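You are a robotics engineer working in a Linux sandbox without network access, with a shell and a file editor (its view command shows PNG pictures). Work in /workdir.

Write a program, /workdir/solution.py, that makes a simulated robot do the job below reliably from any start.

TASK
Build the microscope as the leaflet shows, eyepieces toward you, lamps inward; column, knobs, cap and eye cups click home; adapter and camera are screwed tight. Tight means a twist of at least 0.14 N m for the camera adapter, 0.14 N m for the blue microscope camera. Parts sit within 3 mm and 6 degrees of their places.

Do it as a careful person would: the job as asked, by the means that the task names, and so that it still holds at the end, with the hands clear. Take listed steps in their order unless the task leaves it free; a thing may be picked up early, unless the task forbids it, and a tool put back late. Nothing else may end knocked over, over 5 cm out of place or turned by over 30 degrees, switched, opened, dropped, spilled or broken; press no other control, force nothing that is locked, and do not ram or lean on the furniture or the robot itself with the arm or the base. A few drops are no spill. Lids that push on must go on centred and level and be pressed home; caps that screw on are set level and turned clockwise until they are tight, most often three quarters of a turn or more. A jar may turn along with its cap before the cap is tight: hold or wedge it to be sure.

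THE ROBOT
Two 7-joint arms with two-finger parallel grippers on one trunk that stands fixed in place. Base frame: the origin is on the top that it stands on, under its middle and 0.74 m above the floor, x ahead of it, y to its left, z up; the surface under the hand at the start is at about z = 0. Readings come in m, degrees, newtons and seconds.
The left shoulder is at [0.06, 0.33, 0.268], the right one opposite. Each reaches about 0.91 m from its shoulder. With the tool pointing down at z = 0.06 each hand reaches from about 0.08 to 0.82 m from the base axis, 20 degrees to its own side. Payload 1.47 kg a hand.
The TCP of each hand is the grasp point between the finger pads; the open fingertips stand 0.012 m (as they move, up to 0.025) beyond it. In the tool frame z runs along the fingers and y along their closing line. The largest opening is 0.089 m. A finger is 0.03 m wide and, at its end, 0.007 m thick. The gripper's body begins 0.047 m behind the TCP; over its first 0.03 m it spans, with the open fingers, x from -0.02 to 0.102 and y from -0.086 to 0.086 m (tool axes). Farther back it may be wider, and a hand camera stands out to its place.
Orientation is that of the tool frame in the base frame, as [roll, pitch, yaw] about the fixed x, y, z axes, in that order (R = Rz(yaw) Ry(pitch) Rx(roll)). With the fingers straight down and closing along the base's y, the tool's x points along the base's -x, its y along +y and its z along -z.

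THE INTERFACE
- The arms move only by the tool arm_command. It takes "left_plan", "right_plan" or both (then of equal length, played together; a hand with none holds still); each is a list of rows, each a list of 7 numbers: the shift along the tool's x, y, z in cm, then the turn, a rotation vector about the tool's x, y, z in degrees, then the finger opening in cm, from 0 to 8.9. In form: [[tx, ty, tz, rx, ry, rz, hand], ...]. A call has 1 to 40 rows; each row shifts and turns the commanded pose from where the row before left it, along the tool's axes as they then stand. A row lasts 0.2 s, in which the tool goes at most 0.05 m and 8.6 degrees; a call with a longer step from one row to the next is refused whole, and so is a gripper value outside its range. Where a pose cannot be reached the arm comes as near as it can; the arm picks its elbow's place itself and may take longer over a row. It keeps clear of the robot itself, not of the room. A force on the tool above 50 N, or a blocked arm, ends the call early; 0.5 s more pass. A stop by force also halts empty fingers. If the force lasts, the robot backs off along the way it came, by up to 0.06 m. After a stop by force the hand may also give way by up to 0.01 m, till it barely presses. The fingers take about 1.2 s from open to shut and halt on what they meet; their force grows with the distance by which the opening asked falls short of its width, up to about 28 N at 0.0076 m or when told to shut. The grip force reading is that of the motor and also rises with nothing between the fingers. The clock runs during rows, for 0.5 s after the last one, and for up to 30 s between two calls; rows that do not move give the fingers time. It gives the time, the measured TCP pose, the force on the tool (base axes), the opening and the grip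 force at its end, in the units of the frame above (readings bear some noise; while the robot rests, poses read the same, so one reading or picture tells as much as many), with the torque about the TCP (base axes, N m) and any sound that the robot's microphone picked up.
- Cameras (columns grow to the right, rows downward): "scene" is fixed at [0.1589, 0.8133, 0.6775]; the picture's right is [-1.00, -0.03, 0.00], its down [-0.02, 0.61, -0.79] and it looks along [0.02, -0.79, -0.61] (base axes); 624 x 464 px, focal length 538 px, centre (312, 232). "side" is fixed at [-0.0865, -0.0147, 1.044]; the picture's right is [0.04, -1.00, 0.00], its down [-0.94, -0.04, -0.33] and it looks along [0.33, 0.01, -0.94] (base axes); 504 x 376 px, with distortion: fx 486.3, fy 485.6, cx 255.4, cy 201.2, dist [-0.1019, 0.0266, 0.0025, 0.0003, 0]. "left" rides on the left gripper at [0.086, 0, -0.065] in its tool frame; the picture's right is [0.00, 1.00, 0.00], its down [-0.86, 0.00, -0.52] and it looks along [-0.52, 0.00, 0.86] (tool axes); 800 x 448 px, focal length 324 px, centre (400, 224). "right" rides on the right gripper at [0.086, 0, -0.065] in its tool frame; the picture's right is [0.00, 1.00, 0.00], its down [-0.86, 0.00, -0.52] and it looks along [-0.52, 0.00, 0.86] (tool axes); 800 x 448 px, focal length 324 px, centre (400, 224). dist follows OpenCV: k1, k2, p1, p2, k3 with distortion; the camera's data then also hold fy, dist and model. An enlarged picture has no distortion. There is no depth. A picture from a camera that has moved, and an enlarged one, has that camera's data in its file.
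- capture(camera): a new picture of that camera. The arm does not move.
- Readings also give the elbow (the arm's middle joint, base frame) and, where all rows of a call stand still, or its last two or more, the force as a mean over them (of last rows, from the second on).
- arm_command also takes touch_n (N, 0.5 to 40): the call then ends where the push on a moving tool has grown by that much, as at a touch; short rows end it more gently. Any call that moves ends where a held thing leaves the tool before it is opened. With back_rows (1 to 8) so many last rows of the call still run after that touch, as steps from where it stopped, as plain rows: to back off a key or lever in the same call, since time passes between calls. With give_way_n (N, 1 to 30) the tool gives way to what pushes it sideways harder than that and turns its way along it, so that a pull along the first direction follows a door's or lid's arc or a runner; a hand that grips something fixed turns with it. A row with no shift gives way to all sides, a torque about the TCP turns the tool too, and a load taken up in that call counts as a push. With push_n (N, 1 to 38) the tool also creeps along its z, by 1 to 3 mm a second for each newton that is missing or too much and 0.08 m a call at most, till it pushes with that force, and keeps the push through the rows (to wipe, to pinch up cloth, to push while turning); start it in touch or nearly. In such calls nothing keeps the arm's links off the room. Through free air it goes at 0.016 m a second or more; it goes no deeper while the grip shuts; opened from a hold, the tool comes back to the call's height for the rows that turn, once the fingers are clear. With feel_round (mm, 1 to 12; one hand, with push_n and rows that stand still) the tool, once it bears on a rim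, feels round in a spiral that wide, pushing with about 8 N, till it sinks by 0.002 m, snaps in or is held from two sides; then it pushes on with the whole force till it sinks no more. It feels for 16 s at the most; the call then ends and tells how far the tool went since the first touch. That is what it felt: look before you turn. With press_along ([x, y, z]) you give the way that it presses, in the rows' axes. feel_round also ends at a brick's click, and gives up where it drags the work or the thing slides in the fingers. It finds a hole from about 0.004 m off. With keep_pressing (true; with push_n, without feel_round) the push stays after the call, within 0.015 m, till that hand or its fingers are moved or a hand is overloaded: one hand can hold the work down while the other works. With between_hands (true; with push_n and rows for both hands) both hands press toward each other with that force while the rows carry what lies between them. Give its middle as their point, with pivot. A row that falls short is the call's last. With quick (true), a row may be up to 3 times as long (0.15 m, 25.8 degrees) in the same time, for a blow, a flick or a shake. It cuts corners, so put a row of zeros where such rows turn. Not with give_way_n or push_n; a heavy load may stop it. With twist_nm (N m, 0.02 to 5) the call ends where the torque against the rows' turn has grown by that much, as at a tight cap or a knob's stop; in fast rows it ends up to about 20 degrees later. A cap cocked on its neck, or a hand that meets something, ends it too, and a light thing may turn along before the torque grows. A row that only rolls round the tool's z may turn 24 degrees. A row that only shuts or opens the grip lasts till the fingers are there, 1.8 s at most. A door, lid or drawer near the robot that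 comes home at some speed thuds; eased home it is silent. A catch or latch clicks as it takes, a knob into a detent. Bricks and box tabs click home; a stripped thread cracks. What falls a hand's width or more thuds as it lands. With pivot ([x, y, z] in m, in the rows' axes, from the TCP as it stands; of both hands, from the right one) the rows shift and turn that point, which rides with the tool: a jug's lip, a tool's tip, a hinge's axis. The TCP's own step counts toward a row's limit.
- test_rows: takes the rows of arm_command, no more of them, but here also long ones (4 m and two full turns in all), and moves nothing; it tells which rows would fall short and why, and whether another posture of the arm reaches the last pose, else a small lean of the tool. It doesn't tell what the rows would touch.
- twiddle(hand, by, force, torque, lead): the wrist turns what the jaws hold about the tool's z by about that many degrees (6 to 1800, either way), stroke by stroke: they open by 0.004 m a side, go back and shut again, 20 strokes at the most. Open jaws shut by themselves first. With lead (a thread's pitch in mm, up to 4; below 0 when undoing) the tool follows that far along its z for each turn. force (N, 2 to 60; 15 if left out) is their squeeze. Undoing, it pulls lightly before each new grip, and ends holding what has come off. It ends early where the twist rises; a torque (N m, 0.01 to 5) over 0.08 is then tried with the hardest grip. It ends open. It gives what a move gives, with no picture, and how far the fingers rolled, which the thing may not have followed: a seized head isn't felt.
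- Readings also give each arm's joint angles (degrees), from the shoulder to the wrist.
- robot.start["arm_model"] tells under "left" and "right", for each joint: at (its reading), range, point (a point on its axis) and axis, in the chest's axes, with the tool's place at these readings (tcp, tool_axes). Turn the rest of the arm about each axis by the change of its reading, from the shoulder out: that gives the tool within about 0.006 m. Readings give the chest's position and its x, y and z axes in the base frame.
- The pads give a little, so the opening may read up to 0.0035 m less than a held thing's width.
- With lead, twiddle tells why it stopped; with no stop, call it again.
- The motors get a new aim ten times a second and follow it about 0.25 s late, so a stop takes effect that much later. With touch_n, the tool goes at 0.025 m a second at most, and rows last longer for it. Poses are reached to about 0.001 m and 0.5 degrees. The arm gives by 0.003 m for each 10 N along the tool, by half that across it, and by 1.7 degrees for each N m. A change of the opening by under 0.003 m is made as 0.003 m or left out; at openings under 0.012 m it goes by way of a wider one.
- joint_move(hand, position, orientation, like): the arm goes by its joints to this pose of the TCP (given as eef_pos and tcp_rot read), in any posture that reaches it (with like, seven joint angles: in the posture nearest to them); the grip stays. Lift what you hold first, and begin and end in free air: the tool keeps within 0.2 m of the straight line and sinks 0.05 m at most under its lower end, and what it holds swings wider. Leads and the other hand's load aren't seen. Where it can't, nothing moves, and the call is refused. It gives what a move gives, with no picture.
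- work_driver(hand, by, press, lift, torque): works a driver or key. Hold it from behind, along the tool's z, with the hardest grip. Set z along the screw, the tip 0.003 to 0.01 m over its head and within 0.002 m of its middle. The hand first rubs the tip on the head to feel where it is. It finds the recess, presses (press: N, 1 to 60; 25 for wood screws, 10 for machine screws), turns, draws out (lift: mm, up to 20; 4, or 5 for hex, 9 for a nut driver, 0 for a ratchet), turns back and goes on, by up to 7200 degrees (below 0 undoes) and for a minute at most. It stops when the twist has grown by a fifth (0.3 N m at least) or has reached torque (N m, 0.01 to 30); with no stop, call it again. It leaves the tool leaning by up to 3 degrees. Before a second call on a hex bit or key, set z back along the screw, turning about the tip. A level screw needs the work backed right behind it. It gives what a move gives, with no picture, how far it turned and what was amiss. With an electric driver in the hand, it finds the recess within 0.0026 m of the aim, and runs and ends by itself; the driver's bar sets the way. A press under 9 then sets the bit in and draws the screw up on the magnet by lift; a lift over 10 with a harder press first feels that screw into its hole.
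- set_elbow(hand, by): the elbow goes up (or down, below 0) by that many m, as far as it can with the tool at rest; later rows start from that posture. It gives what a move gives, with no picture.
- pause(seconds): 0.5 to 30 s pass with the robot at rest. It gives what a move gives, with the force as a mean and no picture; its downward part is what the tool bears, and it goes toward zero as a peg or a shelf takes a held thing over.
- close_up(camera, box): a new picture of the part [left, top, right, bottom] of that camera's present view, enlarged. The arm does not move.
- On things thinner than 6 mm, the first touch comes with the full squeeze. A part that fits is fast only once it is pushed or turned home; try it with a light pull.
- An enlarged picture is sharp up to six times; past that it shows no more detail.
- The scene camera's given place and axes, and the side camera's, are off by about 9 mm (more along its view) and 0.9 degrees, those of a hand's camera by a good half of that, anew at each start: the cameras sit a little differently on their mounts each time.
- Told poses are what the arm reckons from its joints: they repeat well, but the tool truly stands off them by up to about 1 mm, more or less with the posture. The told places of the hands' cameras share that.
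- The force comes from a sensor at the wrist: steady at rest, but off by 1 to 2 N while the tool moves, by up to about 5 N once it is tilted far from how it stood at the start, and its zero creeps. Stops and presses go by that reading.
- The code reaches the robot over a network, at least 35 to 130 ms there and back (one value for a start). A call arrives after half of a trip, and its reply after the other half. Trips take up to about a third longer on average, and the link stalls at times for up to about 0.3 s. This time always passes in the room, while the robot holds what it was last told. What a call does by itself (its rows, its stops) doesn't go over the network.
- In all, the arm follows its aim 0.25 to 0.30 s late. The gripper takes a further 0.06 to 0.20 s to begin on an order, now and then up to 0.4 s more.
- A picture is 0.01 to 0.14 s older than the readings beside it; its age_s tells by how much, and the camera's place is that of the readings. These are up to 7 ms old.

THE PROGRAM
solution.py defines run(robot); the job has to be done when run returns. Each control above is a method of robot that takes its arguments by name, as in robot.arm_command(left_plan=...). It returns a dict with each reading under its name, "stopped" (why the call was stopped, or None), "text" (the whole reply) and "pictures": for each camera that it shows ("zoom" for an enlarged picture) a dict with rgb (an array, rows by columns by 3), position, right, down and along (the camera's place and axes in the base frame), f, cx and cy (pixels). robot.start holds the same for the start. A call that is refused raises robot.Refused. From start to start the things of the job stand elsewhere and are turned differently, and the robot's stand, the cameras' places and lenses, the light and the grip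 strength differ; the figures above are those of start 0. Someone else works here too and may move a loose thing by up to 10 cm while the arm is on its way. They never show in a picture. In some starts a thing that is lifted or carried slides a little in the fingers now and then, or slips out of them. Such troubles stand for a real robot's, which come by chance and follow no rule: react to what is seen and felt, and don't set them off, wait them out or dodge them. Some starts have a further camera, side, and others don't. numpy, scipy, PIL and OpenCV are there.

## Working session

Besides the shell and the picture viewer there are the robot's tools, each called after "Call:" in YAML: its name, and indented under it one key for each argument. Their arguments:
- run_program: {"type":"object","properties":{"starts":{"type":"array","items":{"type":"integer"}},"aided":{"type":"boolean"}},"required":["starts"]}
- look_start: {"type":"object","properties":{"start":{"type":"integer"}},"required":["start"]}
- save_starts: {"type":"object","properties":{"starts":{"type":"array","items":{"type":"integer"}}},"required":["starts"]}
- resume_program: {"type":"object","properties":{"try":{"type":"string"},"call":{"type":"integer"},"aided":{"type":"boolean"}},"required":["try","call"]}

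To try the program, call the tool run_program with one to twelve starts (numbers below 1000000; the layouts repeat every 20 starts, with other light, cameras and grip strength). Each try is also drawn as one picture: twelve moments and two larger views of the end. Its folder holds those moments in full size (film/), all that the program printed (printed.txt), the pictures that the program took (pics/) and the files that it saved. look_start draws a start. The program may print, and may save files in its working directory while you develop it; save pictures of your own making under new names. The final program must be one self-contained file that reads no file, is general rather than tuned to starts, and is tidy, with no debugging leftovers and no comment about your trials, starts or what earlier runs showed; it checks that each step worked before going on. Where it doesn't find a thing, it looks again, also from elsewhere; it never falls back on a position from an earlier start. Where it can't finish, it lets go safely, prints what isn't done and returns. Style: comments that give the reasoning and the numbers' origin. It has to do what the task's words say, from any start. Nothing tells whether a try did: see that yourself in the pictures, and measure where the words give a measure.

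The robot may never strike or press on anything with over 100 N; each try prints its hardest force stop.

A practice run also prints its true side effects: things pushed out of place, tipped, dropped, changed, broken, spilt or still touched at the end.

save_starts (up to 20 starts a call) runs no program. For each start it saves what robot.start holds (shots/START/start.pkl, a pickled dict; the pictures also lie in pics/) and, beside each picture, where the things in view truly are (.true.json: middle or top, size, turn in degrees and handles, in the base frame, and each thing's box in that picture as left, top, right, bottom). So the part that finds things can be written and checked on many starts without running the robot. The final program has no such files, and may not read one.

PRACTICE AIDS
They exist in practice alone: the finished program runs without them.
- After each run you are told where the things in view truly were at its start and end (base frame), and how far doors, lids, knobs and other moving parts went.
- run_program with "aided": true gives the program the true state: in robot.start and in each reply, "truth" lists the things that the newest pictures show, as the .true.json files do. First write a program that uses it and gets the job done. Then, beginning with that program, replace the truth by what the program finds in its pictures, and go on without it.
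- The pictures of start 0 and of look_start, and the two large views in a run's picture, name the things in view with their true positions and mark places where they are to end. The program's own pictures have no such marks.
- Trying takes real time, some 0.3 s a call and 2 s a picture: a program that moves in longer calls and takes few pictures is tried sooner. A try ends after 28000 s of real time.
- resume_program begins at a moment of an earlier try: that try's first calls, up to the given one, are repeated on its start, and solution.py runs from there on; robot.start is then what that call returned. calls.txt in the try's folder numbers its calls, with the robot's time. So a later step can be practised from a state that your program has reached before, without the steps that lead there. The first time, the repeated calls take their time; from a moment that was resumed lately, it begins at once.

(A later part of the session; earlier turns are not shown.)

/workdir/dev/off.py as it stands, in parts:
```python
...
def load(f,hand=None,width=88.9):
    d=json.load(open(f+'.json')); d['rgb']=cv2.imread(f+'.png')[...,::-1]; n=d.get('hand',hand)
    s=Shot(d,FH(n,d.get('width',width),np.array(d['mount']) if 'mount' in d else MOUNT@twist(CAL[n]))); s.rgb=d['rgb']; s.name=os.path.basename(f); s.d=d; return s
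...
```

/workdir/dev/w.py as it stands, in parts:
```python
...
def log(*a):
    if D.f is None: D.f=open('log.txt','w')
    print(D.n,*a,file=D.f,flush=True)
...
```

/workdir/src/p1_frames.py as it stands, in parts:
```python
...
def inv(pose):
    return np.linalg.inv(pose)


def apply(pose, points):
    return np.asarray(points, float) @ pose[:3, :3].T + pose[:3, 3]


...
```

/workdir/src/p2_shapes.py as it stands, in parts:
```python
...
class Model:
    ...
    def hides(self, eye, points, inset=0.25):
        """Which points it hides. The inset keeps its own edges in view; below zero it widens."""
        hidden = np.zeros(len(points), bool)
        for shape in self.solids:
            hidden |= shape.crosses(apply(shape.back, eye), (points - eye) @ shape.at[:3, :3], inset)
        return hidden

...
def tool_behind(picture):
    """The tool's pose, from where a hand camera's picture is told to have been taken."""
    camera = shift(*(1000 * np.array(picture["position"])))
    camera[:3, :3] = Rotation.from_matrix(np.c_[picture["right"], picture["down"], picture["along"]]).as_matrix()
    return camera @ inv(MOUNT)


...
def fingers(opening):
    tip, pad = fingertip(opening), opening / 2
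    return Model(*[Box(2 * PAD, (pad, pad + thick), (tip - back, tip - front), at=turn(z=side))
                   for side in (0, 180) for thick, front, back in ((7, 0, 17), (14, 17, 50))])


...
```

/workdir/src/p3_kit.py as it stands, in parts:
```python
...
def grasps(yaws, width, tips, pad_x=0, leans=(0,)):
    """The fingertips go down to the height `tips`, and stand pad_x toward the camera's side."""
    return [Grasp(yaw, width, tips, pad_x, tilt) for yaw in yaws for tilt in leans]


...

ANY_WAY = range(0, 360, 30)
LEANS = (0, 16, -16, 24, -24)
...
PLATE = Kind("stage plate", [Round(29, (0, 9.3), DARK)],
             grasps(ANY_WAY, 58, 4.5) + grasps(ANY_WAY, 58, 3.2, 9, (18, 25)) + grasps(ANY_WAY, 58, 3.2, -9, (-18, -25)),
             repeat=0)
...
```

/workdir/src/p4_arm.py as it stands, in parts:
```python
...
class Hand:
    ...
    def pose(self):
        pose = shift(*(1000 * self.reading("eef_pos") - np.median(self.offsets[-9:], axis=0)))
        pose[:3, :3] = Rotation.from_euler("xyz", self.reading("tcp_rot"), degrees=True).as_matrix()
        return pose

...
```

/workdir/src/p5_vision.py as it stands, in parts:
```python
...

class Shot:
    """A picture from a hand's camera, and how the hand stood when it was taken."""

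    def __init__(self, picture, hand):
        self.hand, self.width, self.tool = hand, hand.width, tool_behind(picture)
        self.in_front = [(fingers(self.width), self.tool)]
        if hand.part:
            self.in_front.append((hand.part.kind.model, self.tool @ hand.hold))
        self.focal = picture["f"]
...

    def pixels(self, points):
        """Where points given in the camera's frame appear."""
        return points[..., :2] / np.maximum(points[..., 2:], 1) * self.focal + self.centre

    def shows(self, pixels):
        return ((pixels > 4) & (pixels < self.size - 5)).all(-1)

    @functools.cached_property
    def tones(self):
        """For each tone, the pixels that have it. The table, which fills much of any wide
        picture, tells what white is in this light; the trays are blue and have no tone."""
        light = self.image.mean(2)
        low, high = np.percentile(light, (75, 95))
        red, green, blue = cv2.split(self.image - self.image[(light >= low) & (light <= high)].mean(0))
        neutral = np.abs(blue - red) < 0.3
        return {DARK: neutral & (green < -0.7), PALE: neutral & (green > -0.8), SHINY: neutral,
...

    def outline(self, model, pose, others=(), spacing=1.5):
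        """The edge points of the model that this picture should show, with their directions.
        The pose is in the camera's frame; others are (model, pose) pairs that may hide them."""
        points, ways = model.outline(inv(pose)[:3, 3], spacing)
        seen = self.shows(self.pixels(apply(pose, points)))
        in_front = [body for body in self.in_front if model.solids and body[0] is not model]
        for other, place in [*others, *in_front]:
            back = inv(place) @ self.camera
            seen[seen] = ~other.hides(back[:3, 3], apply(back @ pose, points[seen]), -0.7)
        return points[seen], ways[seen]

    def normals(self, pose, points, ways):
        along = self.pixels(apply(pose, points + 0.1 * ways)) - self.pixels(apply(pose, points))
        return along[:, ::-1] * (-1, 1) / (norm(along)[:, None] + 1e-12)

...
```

```bash
cd /workdir; ls runs | tail -20; cat dev/lg.sh dev/b.py dev/mk.sh; sed -n 1,80p dev/mock.py 2>/dev/null | head -120; ls dev
```

```text
014_start9
015_start0
015_start1
015_start14
015_start18
015_start3
015_start8
016_start0
016_start11
016_start16
016_start5
017_start0
018_start0
018_start1
018_start2
018_start3
019_start0
019_start1
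019_start2
019_start3
#!/bin/bash
# lg.sh run [from-step-regex] [to-step-regex] : compact log
sed -n "/===== ${2:-0} /,/===== ${3:-999} /p" /workdir/runs/$1/log.txt | grep -v "File \|Traceback\|^    [a-z^~]" | sed "s/\[ */[/g; s/  */ /g; s/ \]/]/g; s/'//g" | cut -c1-${W:-230}
"""build the dev solution: b.py [orbit] [until=N] [resume=runs/xxx/state_3.pkl]"""
import sys,glob,base64,pickle,py_compile,os
o=dict(a.split('=') if '=' in a else (a,1) for a in sys.argv[1:])
s=''.join(open(f).read() for f in sorted(glob.glob('/workdir/src/p*.py')))
r=base64.b64encode(open(o['resume'],'rb').read()).decode() if 'resume' in o else None
if r: S=pickle.load(open(o['resume'],'rb')); print('resume call',S['n'],'clock',S['clock']); print([l for l in open(os.path.dirname(o['resume'])+'/calls.txt') if l.startswith('%d '%S['n'])])
s+=open('/workdir/dev/w.py').read()+f"\nRESUME={r!r}\nORBIT={'orbit' in o}\nUNTIL={o.get('until',99)}\n"
if 'extra' in o: s+=open(o['extra']).read()
open('/workdir/solution.py','w').write(s); py_compile.compile('/workdir/solution.py',doraise=True); os.system('date')
for s in "$@"; do (python3 /workdir/dev/mock.py $s > /tmp/mk$s.txt 2>&1; grep -v "^[0-9]* *[lr] [0-9s]" /tmp/mock$s/log.txt | grep -v " out " | cut -c1-200 | awk '/=====/{printf "| %s %s: ",$4,$5; next}/CHOSE/{printf "%s L%s y%s %s ",$3,$5,$9,$12;next}{print}' >> /tmp/mk$s.txt) & done; wait; for s in "$@"; do cat /tmp/mk$s.txt; echo; done
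"""kinematic mock: runs the job's motion logic with perfect vision"""
import sys,os,pickle
os.makedirs('/tmp/mock'+sys.argv[1],exist_ok=True); os.chdir('/tmp/mock'+sys.argv[1])
exec(open('/workdir/solution.py').read())
st=int(sys.argv[1]); start=pickle.load(open(f'/workdir/shots/{st}/start.pkl','rb'))
import json
class R:
    class Refused(Exception): pass
    def __init__(s):
        s.start=start; s.r={k:v for k,v in start.items() if k!='pictures'}; s.T={}
    def H(s,n): return [h for h in D.job.hands if h.name==n][0]
    def set(s,n,T,q):
        s.r[n+'_eef_pos']=(T[:3,3]/1000).tolist(); s.r[n+'_tcp_rot']=Rotation.from_matrix(T[:3,:3]).as_euler('xyz',degrees=True).tolist(); s.r[n+'_joint angles']=q.tolist()
    def out(s,dt,**k): s.r['clock']+=dt; return {**s.r,'stopped':None,'text':'','heard':None,**k}
    def joint_move(s,hand,position,orientation,like):
        T=shift(*(1000*np.array(position))); T[:3,:3]=Rotation.from_euler('xyz',orientation,degrees=True).as_matrix(); s.set(hand,T,np.array(like)); return s.out(3.5)
    def arm_command(s,**a):
        k={}; n=0
        for h in D.job.hands:
            rows=a.get(h.name+'_plan')
            if not rows: continue
            T=h.pose; q=h.joints; n=len(rows); seat=[x for x in STEPS if x.name==D.step]
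            for r in rows:
                assert norm(r[:3])<=5 and (norm(r[3:6])<=8.6 or (norm(r[:5])==0 and abs(r[5])<=24)),r
                T2=T@twist(np.r_[np.array(r[:3])*10,r[3:6]])
                if h.part and seat and a.get('touch_n'):
                    Hm=D.job.home(seat[0]); p=(inv(Hm)@T2@h.hold)[:3,3]
                    if norm(p)<6 and p@seat[0].kind.way<-.3: k['stopped']='touch'; k['heard']='snap' if seat[0].finish==CLICKS else None; break
                T=T2; q2=h.chain.solve(T,q)
                if q2 is None: log('MOCK unreachable',q); 
                else: q=q2
            if a.get('twist_nm'): s.tw=getattr(s,'tw',0)+1; k['stopped']='twist' if s.tw%2==0 else None
            s.set(h.name,T,q); w=rows[-1][6]*10
            if w==0 and getattr(s,'gw',0): w=s.gw
            s.r[h.name+'_gripper_width']=w/1000
        return s.out(1+.2*n,**k)
rob=R()
class FS:
    n=0
    def __init__(s,h): s.tool=h.pose
Hand.look=lambda h,points=None: FS(h)
Bench.measure=lambda *a,**k: True
Job.check_hold=lambda *a: 1
_c2=Job.choose
def ch(self,*a):
    r=_c2(self,*a); rob.gw=r[2].width; return r
Job.choose=ch
_pk=Job.press_knobs
def pk(self): rob.gw=0; _pk(self)
Job.press_knobs=pk
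def survey(J):
    J.sweep(SWEEP); J.base.pose=shift(260,90,24); J.fixtures.append((LEAFLET,shift(460)))
    global fine_mount
    fine_mount=lambda *a:(MOUNT,1)
    for h in J.hands[::-1]: J.calibrate(h)
    J.fixtures=[b for b in J.fixtures if b is not UNSEEN]
    P={0:[(403.7,314,0),(391,-178,0),(381,-56,0),(199,269,0),(370,402,0),(338,-263,0),(272,239,0),(348,223,7),(315,-82,0),(209,-272,0),(266,-288,0)],
       1:[(403.7,314,0),(391,-178,0),(381,-49,0),(211,249,0),(370,402,0),(362,-266,71),(283,239,15),(364,222,-2),(313,-47,0),(217,-287,0),(297,-283,0)],
       3:[(403.7,314,0),(391,-178,0),(391,-73,0),(204,264,0),(370,402,0),(337,-274,17),(309,235,167),(376,232,169),(314,-83,0),(199,-293,0),(261,-280,0)],
       8:[(403.7,314,0),(391,-178,0),(388,-77,0),(211,249,0),(370,402,0),(389,-281,-3),(297,225,5),(374,245,22),(320,-74,0),(201,-278,0),(291,-287,0)]}[st]
    P=P[:9]+[(272,-148,90),(272,-214,90),(198,-148,0),(198,-214,0)]+P[9:]+[(190,-78,90),(256,-61,-90),(215,335,0),(215,390,0)]
    for t,p in zip(J.things[1:],P): t.pose=shift(p[0],p[1],t.kind.stand)@turn(z=p[2])
    J.fixtures+=[(t.kind.holder,t.pose) for t in J.things if t.kind.holder]
Job.survey=survey
run(rob); print(rob.r['clock'],D.n)
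a.txt
b.py
b.sh
b.txt
d1.py
d2.py
d3.py
d4.py
dims.py
e1.py
k2.py
k3.py
k4.py
k5.py
k6.py
k7.py
k8.py
k9.py
kin.py
lg.sh
lib0.py
m1.py
m2.py
m3.py
m4.py
m5.py
m6.py
m7.py
m8.py
meas.py
mk.sh
mock.py
mont.py
off.py
t.py
t1.py
t2.py
t3.py
t4.py
t5.py
t6.py
t7.py
t8.py
v.py
w.py
x0.py
x1.py
x2.py
x3.py
x4.py
```

```bash
cd /workdir; bash dev/lg.sh 019_start0 | cut -c1-210 | tail -130
```

```text
70 l 3 t159 p [223.5 394.5 46.8] y30 F [0. 0.2 0.1] M [-0.03, -0.02, 0.02] w27.3 
71 l 3 t160 p [223.5 393.7 46.7] y30 F [0.2 0.1 0.1] M [-0.03, 0.03, 0.01] w27.3 
72 l 1 t162 p [223.5 393.7 46.5] y30 F [-0.4 0.2 0.] M [0.0, 0.01, 0.0] w12.9 
73 l 6 {touch_n: 25} t163 p [223.1 393.7 62.8] y30 F [0.3 -0.1 -0.4] M [-0.01, 0.04, -0.02] w12.9 
74 l 8 t166 p [222.7 393.1 223.2] y30 F [0.2 0. -0.4] M [-0.01, 0.05, 0.0] w12.9 
75 l swing t168 p [307.7 54.7 164.3] y-5 F [0.1 0. -0.2] M [-0.01, 0.03, 0.0] w12.9 q [34 1 6 126 14 74 28] 
76 SEE base [76] True met [0.98] moved [0. -0.2 -0. -0. 0. 0.1] at [260.1 89.7 24.2 -0.1 -0.1 -0.]
77 l 17 {touch_n: 6} t172 p [307.9 55.2 91.3] y-5 F [0.1 -0.1 -0.3] M [0.0, 0.03, 0.01] w12.9 
78 SEE base [76, 78] True met [0.95] moved [0.1 0. 0.2 0. 0. -0.] at [260.3 89.7 24.4 -0. -0.1 -0.1]
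78 HOLD 78 [0.98, 0.97, 0.54, 0.54] moved [-0.1 0. -0.1 -0. -0.2 -0.]
79 l 9 {touch_n: 5} t175 p [307.4 55.5 78.2] y-5 F [0.7 0.1 -0.2] M [-0.02, 0.11, 0.02] w12.9 
80 l 3 {touch_n: 5} t176 p [307.4 54.4 79.2] y-5 F [0.7 0. -0.1] M [0.0, 0.1, 0.01] w12.9 
80 out 13.7 off [0.2 -0.5 13.7]
81 l 21 {touch_n: 5} t179 p [307.5 54.2 72.9] y-5 F [0. 0.3 0.5] M [0.04, 0.02, 0.0] w12.9 [TOUCH]
81 out 7.4 off [0.4 -0.6 7.4]
82 l 3 {push_n: 8, feel_round: 4} t182 p [306.8 55.8 65.3] y-5 F [0. -0.1 0.8] M [-0.06, 0.04, 0.04] w12.9 q [39 11 1 132 16 58 24] [the left tool went since the first touch: [-0.0006, 0.0013, -0.0074], stopped
82 out -0.2 off [-1.2 0. -0.2]
83 l 7 {touch_n: 8} t183 p [306.9 55.7 65.3] y-5 F [-0.1 0.2 0.5] M [-0.03, 0.01, 0.03] w12.9 [TOUCH]
83 out -0.2 off [-1.1 -0. -0.2]
84 l 1 t185 p [306.8 55.7 65.2] y-5 F [0. 0.1 -0.2] M [0.0, 0.02, 0.02] w24.8 
85 l 5 t186 p [306.9 55.4 135.3] y-5 F [0.2 0.2 0.] M [-0.03, 0.03, 0.02] w24.8 
86 SEE stage clip [86] True met [0.97] moved [-0.2 -0.2 -1.1 0. -0.2 0.1] at [297.1 56.2 24.2 -0.4 -0.3 -35.2]
86 ===== 2 left clip real 280
86 CHOSE left lean 24 w 13 yaw -0 turn 0 3.5s
87 l 1 t192 p [306.9 55.4 135.1] y-5 F [0.1 -0.1 0.1] M [0.01, 0.01, 0.01] w27.6 
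88 l swing t193 p [224.9 334.4 115.4] y-0 F [0.5 -0.1 0.1] M [0.02, 0.06, 0.0] w27.6 q [-1 -32 0 164 -1 72 -1] 
89 SEE stage clip [89] True met [0.93] moved [0.1 0.6 0.2 -0.1 0.1 0.2] at [214.9 334.9 6. -0.1 0.1 -0.1]
90 l 17 {touch_n: 6} t198 p [224.1 334.4 46.4] y0 F [0. 0.1 0.2] M [-0.02, 0.01, 0.02] w27.6 
91 SEE stage clip [91] True met [1.0] moved [-1.9 -0.3 0. 0.4 -0.3 -0.] at [212.9 334.6 6. 0.3 -0.2 -0.1]
91 SEE stage clip [89, 91] True met [0.91] moved [2.3 0.2 0.6 0.4 -0.5 -0.5] at [215.2 334.9 6.6 0.7 -0.7 -0.6]
92 l 3 t199 p [223.9 334.2 46.7] y-0 F [0.2 -0.3 0.] M [0.04, 0.03, -0.02] w27.6 
93 l 1 t201 p [223.9 334.2 46.6] y-0 F [0.2 -0.2 0.1] M [0.03, 0.03, 0.0] w12.9 
94 l 6 {touch_n: 25} t202 p [224.3 334.4 62.1] y-0 F [0.2 0.1 -0.3] M [-0.03, 0.04, 0.0] w12.9 
95 l 4 t204 p [224.1 334.3 102.4] y-0 F [0.4 0. -0.6] M [0.0, 0.07, 0.0] w12.9 
96 l swing t206 p [306.2 128.6 164.2] y35 F [0.1 0.3 -0.1] M [-0.04, 0.0, 0.02] w12.9 q [24 -16 1 145 23 66 48] 
97 SEE base [97] True met [0.95] moved [-0.1 0. 0.2 -0. 0. 0.] at [260.2 89.7 24.6 -0. -0. -0.1]
98 l 17 {touch_n: 6} t210 p [305.5 130. 92.1] y35 F [0.2 0.4 0.] M [-0.04, 0.03, 0.02] w12.9 
99 SEE base [97, 99] True met [0.95] moved [0. -0. -0.1 0. 0. 0.] at [260.2 89.7 24.6 -0. -0. -0.1]
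99 HOLD 99 [0.98, 1.0, 0.49, 0.34] moved [-0.3 0.1 -0. -0.1 -0.2 0.]
100 l 9 {touch_n: 5} t213 p [306.5 128.9 78.8] y35 F [0.1 0.3 -0.2] M [-0.04, 0.01, 0.02] w12.9 
101 l 3 {touch_n: 5} t214 p [306.5 128.8 78.8] y35 F [0.5 0.2 -0.2] M [-0.02, 0.06, 0.0] w12.9 
101 out 13.2 off [0.1 -0.3 13.2]
102 l 21 {touch_n: 5} t217 p [306. 128.9 72.2] y35 F [0. 0.3 -0.4] M [-0.02, 0.08, 0.01] w12.9 [TOUCH]
102 out 6.6 off [-0.2 0.1 6.6]
103 l 3 {push_n: 8, feel_round: 4} t224 p [305.9 130.1 65.8] y33 F [1.5 1.7 0.3] M [0.03, -0.02, 0.01] w13.3 q [25 -3 2 150 29 48 39] [the left tool went since the first touch: [-0.0001, 0.0014, 0.0003], stoppe
103 out 0.2 off [0.4 0.6 0.2]
104 l 8 {touch_n: 8} t225 p [305.7 129.7 65.4] y33 F [0.5 -0.2 -0.2] M [-0.02, 0.04, 0.0] w12.9 [TOUCH]
104 out -0.1 off [-0. 0.4 -0.1]
105 l 1 t226 p [305.7 129.7 65.4] y33 F [0.1 0.2 -0.4] M [-0.03, 0.03, 0.01] w24.8 
106 l 5 t228 p [304.9 130.4 135.6] y33 F [0.4 0.2 -0.4] M [-0.03, 0.08, 0.0] w24.8 
107 SEE stage clip [107] True met [0.91] moved [-0.5 0. -0. -0.4 -0.2 1.5] at [297.5 123.6 25.4 -1. -0.7 35.2]
107 ===== 3 column real 327
107 CHOSE left lean 0 w 30 yaw -0 turn 0 0.4s
108 l 1 t230 p [304.8 130.3 135.4] y33 F [0.3 0.1 -0.3] M [-0.02, 0.04, 0.0] w43.7 
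109 l swing t232 p [371.1 401.4 275.5] y0 F [0. 0.1 -0.2] M [0.01, 0.0, 0.02] w43.7 q [-12 -31 -1 138 0 74 -13] 
110 l 4 t234 p [369.8 401. 234.8] y-0 F [0.3 0.4 -0.1] M [-0.05, 0.04, 0.0] w43.7 
111 SEE column [111] True met [1.0] moved [0.2 -0.1 0.2 -0.1 -0.2 0.1] at [370.5 401.3 4.4 -0.1 -0.2 -0.]
112 l 16 {touch_n: 6} t238 p [370.3 402.3 165.9] y0 F [-0.1 0.4 0.2] M [-0.06, -0.01, 0.01] w43.7 
113 SEE column [113] True met [0.96] moved [-0.2 0.2 0.1 0. 0.1 0.] at [370.4 401.5 4.5 -0.1 -0.1 -0.]
113 SEE column [111, 113] True met [0.98] moved [0. -0.1 -0. -0. -0. 0.1] at [370.4 401.3 4.5 -0.1 -0.1 0.1]
114 l 3 t240 p [370.6 401.2 164.8] y0 F [0.3 0.3 -0.1] M [-0.04, 0.05, 0.0] w43.7 
115 l 3 t241 p [369.6 401.3 166.] y0 F [0.2 0.4 0.1] M [-0.06, 0.03, 0.0] w43.7 
116 l 1 t242 p [369.6 401.3 165.9] y0 F [0.3 0.5 0.2] M [-0.04, 0.05, 0.0] w30.1 
117 l 10 {touch_n: 25} t245 p [369.8 401.4 197.8] y0 F [0.2 0. -2.6] M [-0.01, 0.04, 0.0] w30.1 
118 l 4 t247 p [369.7 401.3 237.4] y0 F [0. 0.4 -2.8] M [-0.07, 0.01, 0.01] w30.1 
119 l swing t249 p [373.2 90.1 301.3] y0 F [0.4 0.2 -3.1] M [-0.03, 0.05, 0.0] w30.1 q [36 -17 2 122 0 74 37] 
120 SEE base [120] True met [0.78] moved [-0. -0.1 -0.4 -0. 0. 0.] at [260.2 89.5 24.2 -0. -0. -0.]
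121 l 18 {touch_n: 6} t254 p [374. 89.1 229.1] y-0 F [0. 0.3 -2.5] M [-0.04, 0.0, 0.0] w30.1 
122 SEE base [120, 122] True met [0.82] moved [-0.1 0. -0.5 -0. -0. -0.1] at [260.1 89.6 23.6 -0. -0. -0.1]
122 HOLD 122 [0.95, 0.95, 0.71, 0.62] moved [0.4 0.2 0.4 0.4 -0.1 0.]
123 l 10 {touch_n: 5} t257 p [371.5 90.2 215.4] y0 F [0.3 0.2 -2.6] M [-0.02, 0.04, 0.01] w30.1 
124 l 3 {touch_n: 5} t259 p [372.7 89. 215.4] y0 F [0.2 0.2 -2.8] M [-0.02, 0.04, 0.0] w30.1 
124 out 30.3 off [-0.2 -1. 30.3]
125 l 26 {touch_n: 5} t261 p [372.7 89.4 208.4] y-0 F [0.3 0.8 -3.] M [0.06, 0.07, 0.01] w30.1 [TOUCH]
125 out 23.3 off [-0.2 -0. 23.3]
126 l 3 {push_n: 8, feel_round: 4} t280 p [372.9 90. 186.5] y1 F [1.2 1.6 4.5] M [0.15, -0.09, -0.03] w30.1 q [34 -12 4 137 1 55 38] [the left tool went since the first touch: [-0.0005, 0.0005, -0.0006]]
126 out 1.4 off [1.1 0.6 1.4]
127 l 9 {touch_n: 8} t281 p [372.4 89.3 186.3] y1 F [1.7 0.4 -1.8] M [-0.02, -0.07, -0.09] w30.1 [TOUCH]
127 out 1.2 off [0.8 0.2 1.2]
128 l 18 {touch_n: 12} t285 p [371.7 89.1 186.6] y1 F [2.1 0.1 -1.9] M [-0.05, -0.15, -0.06] w30.1 [TOUCH]
129 l 26 {touch_n: 20} t290 p [373.4 90.1 185.1] y1 F [3.8 0.8 -3.5] M [-0.13, -0.02, -0.06] w30.1 [heard: snap, TOUCH]
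130 l 1 t292 p [373.3 88.9 185.9] y1 F [0.5 0.1 -0.2] M [-0.01, 0.07, 0.01] w42.3 
131 l 5 t293 p [372.9 89.3 256.] y1 F [0.4 0.4 -0.3] M [-0.06, 0.07, 0.0] w42.3 
132 SEE column [132] True met [0.97] moved [-0.6 -0.3 0.2 -0. -0.1 -0.2] at [373.8 89.5 24. -0.1 -0.3 0.8]
132 ===== 4 spacer real 404
132 CHOSE left lean 32 w 34 yaw -91 turn 0 0.2s
133 l 1 t295 p [372.9 89.3 255.7] y1 F [0.3 0.1 -0.4] M [-0.02, 0.06, 0.0] w47.6 
134 l swing t297 p [271.8 205.9 241.6] y-92 F [0.1 0.1 0.] M [-0.01, 0.0, 0.01] w47.6 q [49 -27 1 141 -20 91 -37] 
135 l 6 t299 p [271.1 206.9 121.5] y-91 F [0.3 0.4 0.2] M [-0.07, 0.02, 0.03] w47.6 
136 SEE height spacer [136] True met [0.96] moved [0.2 0.1 -0.2 -0. 0. 0.3] at [272.5 238.3 4.1 -0. 0. -1.2]
137 l 17 {touch_n: 6} t304 p [272.8 206.1 52.1] y-91 F [0.2 0.2 0.1] M [-0.03, 0.02, 0.03] w47.6 
138 SEE height spacer [138] True met [0.83] moved [0.1 0.3 0.2 -0. 0. 0.1] at [272.6 238.6 4.2 -0. 0. -1.2]
138 SEE height spacer [136, 138] True met [0.97] moved [-0.1 -0.5 0. -0. -0. -0.] at [272.5 238.1 4.2 -0. 0. -1.2]
139 l 3 t305 p [271.9 206. 51.3] y-92 F [0.6 0.2 0.3] M [-0.05, 0.07, 0.06] w47.6 
140 l 3 t306 p [271.9 206.9 52.2] y-91 F [0.5 0.1 -0.3] M [0.01, 0.06, 0.05] w47.6 
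141 l 1 t308 p [272. 206.8 52.1] y-91 F [0.1 0.5 0.1] M [-0.06, 0.02, 0.03] w33.9 
142 l 4 {touch_n: 25} t309 p [271.9 206.3 59.9] y-91 F [0.1 0.5 -0.9] M [-0.04, 0.01, 0.02] w33.9 
143 l 6 t311 p [270.8 206.6 179.4] y-91 F [0.5 0. -0.7] M [0.0, 0.05, 0.05] w33.9 
144 l swing t313 p [372.9 57.4 339.9] y-89 F [0.1 0.3 -0.5] M [-0.05, 0.03, 0.01] w33.9 q [49 8 4 90 -20 108 -37] 
145 SEE column [145] True met [0.9] moved [0.4 -0.1 0.4 -0. 0.3 -0.1] at [373.2 89.3 24.3 -0.1 -0. 0.7]
146 l 17 {touch_n: 6} t318 p [373.4 58.3 266.9] y-89 F [0.4 0.2 -0.3] M [-0.04, 0.05, 0.03] w33.9 
147 SEE column [145, 147] True met [0.91] moved [0.1 -0.1 0.2 -0.2 0.1 -0.] at [373.1 88.5 24.5 -0.3 0.1 0.7]
147 HOLD 147 [0.93, 0.94, 0.5, 0.52] moved [0.2 0. -0. -0. 0.3 0.]
148 l 9 {touch_n: 5} t320 p [373.7 58.1 254.5] y-89 F [0.4 0. -0.2] M [-0.03, 0.04, 0.04] w33.9 
148 out 156.1 off [-0.2 0.1 156.1]
149 l 40 {touch_n: 5} t329 p [373.7 58.5 121.2] y-89 F [0.3 0.2 -0.6] M [-0.03, 0.04, 0.03] w33.9 
150 l 19 {touch_n: 5} t333 p [373.8 58.1 98.] y-89 F [0. 0.3 0.9] M [-0.02, 0.03, 0.01] w33.9 [TOUCH]
150 out -0.2 off [0.3 1.3 -0.2]
151 l 1 t334 p [373.8 58.1 97.9] y-89 F [0. 0.5 0.2] M [-0.06, -0.01, 0.0] w46.5 
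152 l 8 t336 p [373.8 59.3 250.4] y-89 F [0.2 0.2 0.] M [-0.02, 0.01, 0.0] w46.5 
153 SEE height spacer [153] True met [0.92] moved [-0.3 -0.4 -0.1 -0.1 0. -0.1] at [373.1 89.5 50.2 -0.1 -0. 0.8]
153 ===== 5 focus arm real 462
153 CHOSE left lean 0 w 54 yaw 180 turn 0 0.1s
154 l 1 t338 p [373.8 59.4 250.2] y-89 F [0.1 0.2 0.1] M [-0.03, 0.0, -0.01] w68.3 
155 l swing t341 p [368.6 313. 155.8] y180 F [0.3 0.5 0.] M [-0.06, 0.04, 0.02] w68.3 q [46 -35 -41 154 -27 57 -155] 
156 l 4 t343 p [367.9 313.3 116.6] y-180 F [0.2 0.4 0.3] M [-0.06, 0.03, 0.0] w68.3 
157 SEE focus arm [157] True met [0.96] moved [0.7 0.4 0.3 -0. 0. 0.] at [403.7 313.7 4.2 -0. 0. -0.]
158 l 18 {touch_n: 6} t347 p [368.5 313.9 46.4] y-180 F [0. 0.2 0.] M [-0.04, 0.0, 0.0] w68.3 
159 SEE focus arm [159] True met [0.92] moved [0.1 0.2 0.2 -0. 0. 0.] at [403.8 313.8 4.4 -0. 0. -0.]
159 SEE focus arm [157, 159] True met [0.94] moved [-0.1 -0.1 -0. 0. 0. -0.] at [403.7 313.7 4.3 0. 0. -0.]
160 l 3 t349 p [368.6 313.8 46.5] y-180 F [0.1 0.3 -0.2] M [-0.04, 0.01, 0.0] w68.3 
161 l 1 t350 p [368.5 313.9 46.5] y-180 F [0.6 0. 0.2] M [0.01, -0.06, -0.03] w53.9 
162 l 4 {touch_n: 25} t352 p [368.5 314.1 54.4] y-180 F [0.2 0.2 -3.2] M [-0.02, 0.03, 0.0] w53.9 
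163 l 4 t354 p [368.5 314.1 95.] y-180 F [0.2 0. -3.3] M [0.01, 0.03, 0.0] w53.9 
164 l swing t355 p [338.4 89. 334.2] y-179 F [0.3 0.3 -3.] M [-0.04, 0.06, 0.0] w53.9 q [41 -22 0 121 0 81 -139] 
165 SEE column [165] False met [0.0, 0.0, 0.0, 0.0, 0.0] moved [0. -0. 0. -0. 0. 0.] at [373.1 88.5 24.5 -0.3 0.1 0.7]
 D.step=seat.name; save(J,i); log(=====,i,seat.name,real %.0f%(time.time()-t0)); J.do(seat)
 ~~~~^^^^^^
<run_path>.Failure: the column isnt where it was
```

```bash
cd /workdir; for s in 1 2 3; do echo "--- $s"; W=200 bash dev/lg.sh 019_start$s | grep -v "^[0-9]* [lr] [0-9]* t" | tail -12; done; cat dev/k9.py | head -40; python3 - <<'E'
import json,glob
for s in range(20):
    f=glob.glob(f'/workdir/shots/{s}/pics/*scene*.true.json')
    if not f: print(s,'none'); continue
    d=json.load(open(f[0])); 
    if s==0: print(str(d)[:700])
E
```

```text
--- 1
128 CHOSE right lean 32 w 44 yaw -164 turn 0 0.3s
129 l swing t284 p [299.6 619.8 349.8] y50 F [-0.1 -0.4 0.7] M [0.05, -0.01, 0.0] w41.6 q [-49 -20 -1 117 0 83 0] 
131 REFUSED joint_move was refused: it found no way there; nothing moved
132 r swing t289 p [343.9 -62.7 480.3] y87 F [0.2 0.1 0.3] M [0.03, 0.04, -0.02] w57.6 q [46 -9 12 88 -24 106 -38] 
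133 REFUSED joint_move was refused: it found no way there; nothing moved
134 REFUSED joint_move was refused: it found no way there; nothing moved
135 REFUSED joint_move was refused: it found no way there; nothing moved
137 REFUSED joint_move was refused: it found no way there; nothing moved
 D.step=seat.name; save(J,i); log(=====,i,seat.name,real %.0f%(time.time()-t0)); J.do(seat)
 ~~~~^^^^^^
<run_path>.Failure: no free way for the right hand

--- 2
56 l swing t125 p [299.1 620.8 348.] y50 F [-0.1 -0.1 0.1] M [0.0, -0.02, 0.01] w72.2 q [-49 -20 -1 116 0 83 0] 
58 r swing t129 p [324.3 -35.3 401.3] y-15 F [0.1 0.2 0.] M [-0.02, 0.02, 0.01] w72.2 q [38 -12 12 101 -3 93 64] 
59 REFUSED joint_move was refused: it found no way there; nothing moved
60 r swing t131 p [270.9 127.2 402.2] y-22 F [-0.2 0.1 0.1] M [0.01, -0.01, 0.01] w72.2 q [54 10 16 76 -8 96 91] 
61 REFUSED joint_move was refused: it found no way there; nothing moved
63 REFUSED joint_move was refused: it found no way there; nothing moved
64 REFUSED joint_move was refused: it found no way there; nothing moved
65 r swing t136 p [219.4 289.8 215.8] y-30 F [-0.1 0.5 0.] M [-0.06, -0.01, 0.0] w72.2 q [65 37 17 68 -11 76 111] 
 D.step=seat.name; save(J,i); log(=====,i,seat.name,real %.0f%(time.time()-t0)); J.do(seat)
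 ~~~~^^^^^^
<run_path>.Failure: the right hand fell 101 mm short (None)

--- 3
61 out 2.8 off [-0.9 -0.6 2.8]
62 l 10 {touch_n: 8} t144 p [258.8 92. 53.5] y-60 F [0.4 -0.2 -0.2] M [0.09, 0.08, -0.01] w57.5 [TOUCH]
62 out 2.7 off [-0.9 -0.5 2.7]
63 l 3 {push_n: 8, feel_round: 4} t150 p [259.6 93.4 53.5] y-60 F [-0.4 -0.8 -0.2] M [0.1, 0.02, -0.01] w57.1 q [49 2 2 145 -4 51 -6] [the left tool went since the first touch: [0.0007, 0.0013, 0.0001
63 out 2.7 off [-0.1 0.7 2.7]
64 l 10 {touch_n: 10} t151 p [259.7 93.2 53.5] y-60 F [-0.5 -0.6 -0.2] M [0.14, -0.04, -0.01] w57.1 [TOUCH]
64 out 2.7 off [0. 0.5 2.7]
65 l 3 {push_n: 8, feel_round: 4} t158 p [258.4 92.4 53.4] y-60 F [0.4 -0.5 -0.6] M [0.11, 0.06, -0.01] w57.1 q [49 2 3 145 -4 51 -5] [the left tool went since the first touch: [-0.0013, -0.0007, 0.00
 D.step=seat.name; save(J,i); log(=====,i,seat.name,real %.0f%(time.time()-t0)); J.do(seat)
 ~~~~^^^^^^
<run_path>.Failure: it sticks 3 mm short of home

import sys; sys.argv=['',sys.argv[1]]
src=open('/workdir/dev/mock.py').read().replace("run(rob); print","0 and print")
exec(src)
_t=Bench.travel
def travel(J,h,goal,*on):
    try: return _t(J,h,goal,*on)
    except Failure:
        q=h.chain.posture([goal,*on]); print(untwist(goal),q)
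        for name,T in(('start',h.pose),('goal',goal)):
          for z in range(0,200,40):
            print(name,z,[(round(clearance(apply(shift(z=z)@T,J.bulk(h)),[b],30)),b[1][:3,3].round()) for b in J.bodies() if clearance(apply(shift(z=z)@T,J.bulk(h)),[b],30)<30],h.chain.solve(shift(z=z)@T,q[1][0] if name=='goal' else h.joints))
        o=J.other(h); b=o.chain.bones(o.joints); print("bones",[round(norm(h.chain.bones(a)[:,None]-b).min()) for a in np.linspace(h.joints,q[1][0],8)],[round(clearance(apply(h.chain.forward(a)[0],J.bulk(h)),[(palm(o.width),o.pose),(fingers(o.width),o.pose)],99)) for a in np.linspace(h.joints,q[1][0],8)],[h.chain.forward(a)[0][:3,3].round() for a in np.linspace(h.joints,q[1][0],8)]); raise
Bench.travel=travel
run(rob)
{'time_s': 0.0, 'things': [{'name': 'stage plate', 'centre': [0.199, 0.269, 0.009], 'size': [0.058, 0.058, 0.01], 'yaw': -99.0, 'tilt': 0, 'foot_top_z': [0.004, 0.014], 'box': [279, 334, 316, 366]}, {'name': 'stage clip', 'centre': [0.203, 0.335, 0.019], 'size': [0.013, 0.036, 0.025], 'yaw': -90.0, 'tilt': 0, 'foot_top_z': [0.006, 0.031], 'box': [279, 372, 305, 386]}, {'name': 'stage clip', 'centre': [0.203, 0.39, 0.019], 'size': [0.013, 0.036, 0.025], 'yaw': -90.0, 'tilt': 0, 'foot_top_z': [0.006, 0.031], 'box': [276, 405, 303, 419]}, {'name': 'spot lamp', 'centre': [0.272, -0.158, 0.045], 'size': [0.031, 0.02, 0.082], 'yaw': -90.0, 'tilt': 1, 'foot_top_z': [0.004, 0.086], 'box': [267, 166,
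```

```bash
cd /workdir; python3 - <<'E'
import json,glob
for s in range(20):
    T={}
    for f in glob.glob(f'/workdir/shots/{s}/pics/*.true.json'):
        for t in json.load(open(f))['things']: T[(t['name'],tuple(t['centre']))]=t
    print(s,[(n[:9],round(c[0]*1000),round(c[1]*1000),round(t['yaw'])) for (n,c),t in sorted(T.items()) if any(k in n for k in('plate','spacer','cap','objective','cup','adapter','camera'))])
E
grep -h "FIND" runs/019_start2/log.txt | grep "plate\|spacer\|cap\|camera\|cup" | cut -c1-220
```

```text
0 [('column ca', 348, 223, -83), ('height sp', 272, 239, -91), ('objective', 381, -56, -87), ('rubber ey', 209, -273, -88), ('stage pla', 199, 269, -99)]
1 [('column ca', 364, 221, -92), ('height sp', 283, 237, -74), ('objective', 381, -51, -90), ('rubber ey', 217, -287, -93), ('stage pla', 211, 248, -90)]
2 [('column ca', 351, 241, -76), ('height sp', 268, 243, -93), ('objective', 387, -62, -93), ('rubber ey', 198, -292, -90), ('stage pla', 205, 250, -90)]
3 [('column ca', 374, 231, -101), ('height sp', 307, 234, -103), ('objective', 390, -73, -91), ('rubber ey', 198, -292, -90), ('stage pla', 203, 263, -75)]
4 [('column ca', 353, 225, -69), ('height sp', 288, 240, -88), ('objective', 386, -82, -89), ('rubber ey', 198, -292, -90), ('stage pla', 198, 255, -84)]
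5 [('column ca', 373, 247, -92), ('height sp', 300, 232, -63), ('objective', 388, -52, -96), ('rubber ey', 204, -280, -86), ('stage pla', 199, 256, -98)]
6 [('column ca', 391, 241, -72), ('height sp', 295, 234, -81), ('objective', 388, -69, -85), ('rubber ey', 211, -280, -101), ('stage pla', 204, 253, -83)]
7 [('column ca', 402, 233, -92), ('height sp', 290, 225, -99), ('objective', 390, -58, -90), ('rubber ey', 200, -281, -98), ('stage pla', 212, 252, -92)]
8 [('column ca', 374, 244, -67), ('height sp', 297, 225, -84), ('objective', 389, -77, -94), ('rubber ey', 202, -277, -96), ('stage pla', 211, 248, -92)]
9 [('column ca', 393, 242, -101), ('height sp', 309, 234, -96), ('objective', 382, -65, -92), ('rubber ey', 209, -272, -86), ('stage pla', 202, 280, -92)]
10 [('column ca', 376, 238, -77), ('height sp', 297, 224, -79), ('objective', 390, -58, -90), ('rubber ey', 204, -266, -94), ('stage pla', 196, 255, -85)]
11 [('column ca', 350, 243, -102), ('height sp', 287, 231, -113), ('objective', 382, -74, -90), ('rubber ey', 198, -294, -91), ('stage pla', 205, 250, -90)]
12 [('column ca', 396, 234, -87), ('height sp', 312, 230, -82), ('objective', 385, -74, -98), ('rubber ey', 210, -270, -85), ('stage pla', 204, 263, -98)]
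13 [('column ca', 360, 239, -73), ('height sp', 295, 232, -90), ('objective', 381, -69, -94), ('rubber ey', 204, -282, -86), ('stage pla', 206, 258, -96)]
14 [('column ca', 385, 235, -68), ('height sp', 311, 232, -101), ('objective', 383, -68, -91), ('rubber ey', 214, -267, -95), ('stage pla', 198, 257, -96)]
15 [('column ca', 377, 227, -83), ('height sp', 305, 219, -91), ('objective', 390, -58, -90), ('rubber ey', 211, -285, -86), ('stage pla', 196, 267, -95)]
16 [('column ca', 356, 235, -80), ('height sp', 298, 226, -86), ('objective', 390, -78, -88), ('rubber ey', 206, -286, -83), ('stage pla', 200, 258, -92)]
17 [('column ca', 350, 232, -96), ('height sp', 297, 231, -91), ('objective', 386, -48, -89), ('rubber ey', 208, -271, -76), ('stage pla', 202, 267, -99)]
18 [('column ca', 374, 232, -95), ('height sp', 273, 231, -76), ('objective', 380, -57, -88), ('rubber ey', 211, -280, -104), ('stage pla', 205, 250, -90)]
19 [('column ca', 399, 244, -85), ('height sp', 289, 240, -85), ('objective', 387, -85, -93), ('rubber ey', 205, -279, -94), ('stage pla', 209, 256, -82)]
43 FIND stage plate [array([203.7, 251.1,   1.1,   0. ,  -0. ,  -0. ])] [(0.89, 0.78), (0.33, 0.47), (0.33, 0.3)]
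43 FIND microscope camera [array([ 334.5, -290.9,    3.5,   -0. ,   -0. ,   -2.3])] [(0.89, 0.77)]
43 FIND height spacer [array([267.6, 243.5,   0.4,   0. ,   0. ,  -3.4])] [(0.91, 0.73), (0.39, 0.57), (0.21, 0.76)]
43 FIND column cap [array([350.4, 242.2,   0.2,   0. ,   0. ,  14.1])] [(0.89, 0.79), (0.34, 0.87), (0.3, 0.86)]
43 FIND camera adapter [array([316.5, -73.6,   2.2,   0. ,   0. ,   0. ])] [(0.71, 0.74), (0.51, 0.48), (0.38, 0.48)]
43 FIND eye cup [array([ 197.8, -294.7,    1.6,   -0. ,   -0. ,    0.1]), array([ 268.9, -292.5,    2. ,    0. ,   -0. ,    0.1])] [(0.77, 0.62), (0.74, 0.61), (0.27, 0.71)]
55 FIND stage plate [array([220.1, 290.4,   1.5,  -0. ,   0. ,   0. ])] [(0.89, 0.75), (0.25, 0.28), (0.14, 0.39)]
```

```bash
cd /workdir; python3 - <<'E'
import json,glob
for s in range(20):
    T={}
    for f in glob.glob(f'/workdir/shots/{s}/pics/*.true.json'):
        for t in json.load(open(f))['things']: T[t['name']]=t
    print(s,[(n[:6],t['centre'],t['foot_top_z'][0]) for n,t in sorted(T.items()) if n in('column','focus arm')], end=' | ' if s%2==0 else '\n')
print(T.keys())
E
python3 - <<'E'
import re
p='/workdir/src/p5_vision.py'; s=open(p).read()
old=s[s.index('class Shot:'):s.index('    def normals(')]
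new='''class View:
    """What a hand's camera has before it, with the tool at some pose."""

    def __init__(self, hand, tool):
        self.hand, self.width, self.tool = hand, hand.width, tool
        self.in_front = [(fingers(self.width), tool)]
        if hand.part:
            self.in_front.append((hand.part.kind.model, tool @ hand.hold))
        self.focal, self.centre, self.size = hand.focal, hand.half, 2 * hand.half

    @property
    def camera(self):
        return self.tool @ self.hand.mount

    def pixels(self, points):
        """Where points given in the camera's frame appear."""
        return points[..., :2] / np.maximum(points[..., 2:], 1) * self.focal + self.centre

    def outline(self, model, pose, others=(), spacing=1.5):
        """The edge points of the model that should show, with their directions. The pose
        is in the camera's frame; others are (model, pose) pairs that may hide them."""
        points, ways = model.outline(inv(pose)[:3, 3], spacing)
        pixels = self.pixels(apply(pose, points))
        seen = ((pixels > 4) & (pixels < self.size - 5)).all(-1)
        in_front = [body for body in self.in_front if model.solids and body[0] is not model]
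        for other, place in [*others, *in_front]:
            back = inv(place) @ self.camera
            seen[seen] = ~other.hides(back[:3, 3], apply(back @ pose, points[seen]), -0.7)
        return points[seen], ways[seen]


class Shot(View):
    """A picture from a hand's camera, and how the hand stood when it was taken."""

    def __init__(self, picture, hand):
        super().__init__(hand, tool_behind(picture))
        self.focal = picture["f"]
        self.centre = np.array([picture["cx"], picture["cy"]]) - 0.5
        # In logarithms an edge is as strong in shadow as in light; the 20 quiets the grain in black.
        self.image = cv2.GaussianBlur(np.log(picture["rgb"].astype(np.float32) + 20), (0, 0), 0.8)
        self.size = np.array(self.image.shape[1::-1])

'''+old[old.index('    @functools.cached_property'):old.index('    def outline(')]
s=s.replace(old,new); open(p,'w').write(s)

p='/workdir/src/p3_kit.py'; s=open(p).read()
s=s.replace('''grasps(ANY_WAY, 58, 4.5) + grasps(ANY_WAY, 58, 3.2, 9, (18, 25)) + grasps(ANY_WAY, 58, 3.2, -9, (-18, -25)),''','''grasps(ANY_WAY, 58, 5) + grasps(ANY_WAY, 58, 4.5, 11, (12, 22)) + grasps(ANY_WAY, 58, 4.5, -11, (-12, -22)),''')
s=s.replace('ANY_WAY = range(0, 360, 30)','ANY_WAY = range(0, 360, 30)')
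open(p,'w').write(s)
E
grep -n "range" /workdir/start0/*.txt 2>/dev/null | head -3; python3 - <<'E'
import pickle
s=pickle.load(open('/workdir/shots/0/start.pkl','rb')); print(s['arm_model']['left']['range'])
E
```

```text
0 [('focus ', [0.34, 0.314, 0.026], 0.004)] | 1 [('focus ', [0.34, 0.314, 0.026], 0.004)]
2 [('focus ', [0.34, 0.314, 0.026], 0.004)] | 3 [('focus ', [0.34, 0.314, 0.026], 0.004)]
4 [('focus ', [0.34, 0.314, 0.026], 0.004)] | 5 [('focus ', [0.34, 0.314, 0.026], 0.004)]
6 [('focus ', [0.34, 0.314, 0.026], 0.004)] | 7 [('focus ', [0.34, 0.314, 0.026], 0.004)]
8 [('focus ', [0.34, 0.314, 0.026], 0.004)] | 9 [('focus ', [0.34, 0.314, 0.026], 0.004)]
10 [('focus ', [0.34, 0.314, 0.026], 0.004)] | 11 [('focus ', [0.34, 0.314, 0.026], 0.004)]
12 [('focus ', [0.34, 0.314, 0.026], 0.004)] | 13 [('focus ', [0.34, 0.314, 0.026], 0.004)]
14 [('focus ', [0.34, 0.314, 0.026], 0.004)] | 15 [('focus ', [0.34, 0.314, 0.026], 0.004)]
16 [('focus ', [0.34, 0.314, 0.026], 0.004)] | 17 [('focus ', [0.34, 0.314, 0.026], 0.004)]
18 [('focus ', [0.34, 0.314, 0.026], 0.004)] | 19 [('focus ', [0.34, 0.314, 0.026], 0.004)]
dict_keys(['stage plate', 'stage clip', 'spot lamp', 'height spacer', 'focus arm', 'objective lens', 'microscope head', 'eyepiece', 'microscope column', 'focus knob', 'column cap', 'rubber eye cup'])
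[[-175.0, 175.0], [-116.0, 118.0], [-175.0, 175.0], [-3.0, 181.0], [-175.0, 175.0], [-95.0, 178.0], [-175.0, 175.0]]
```

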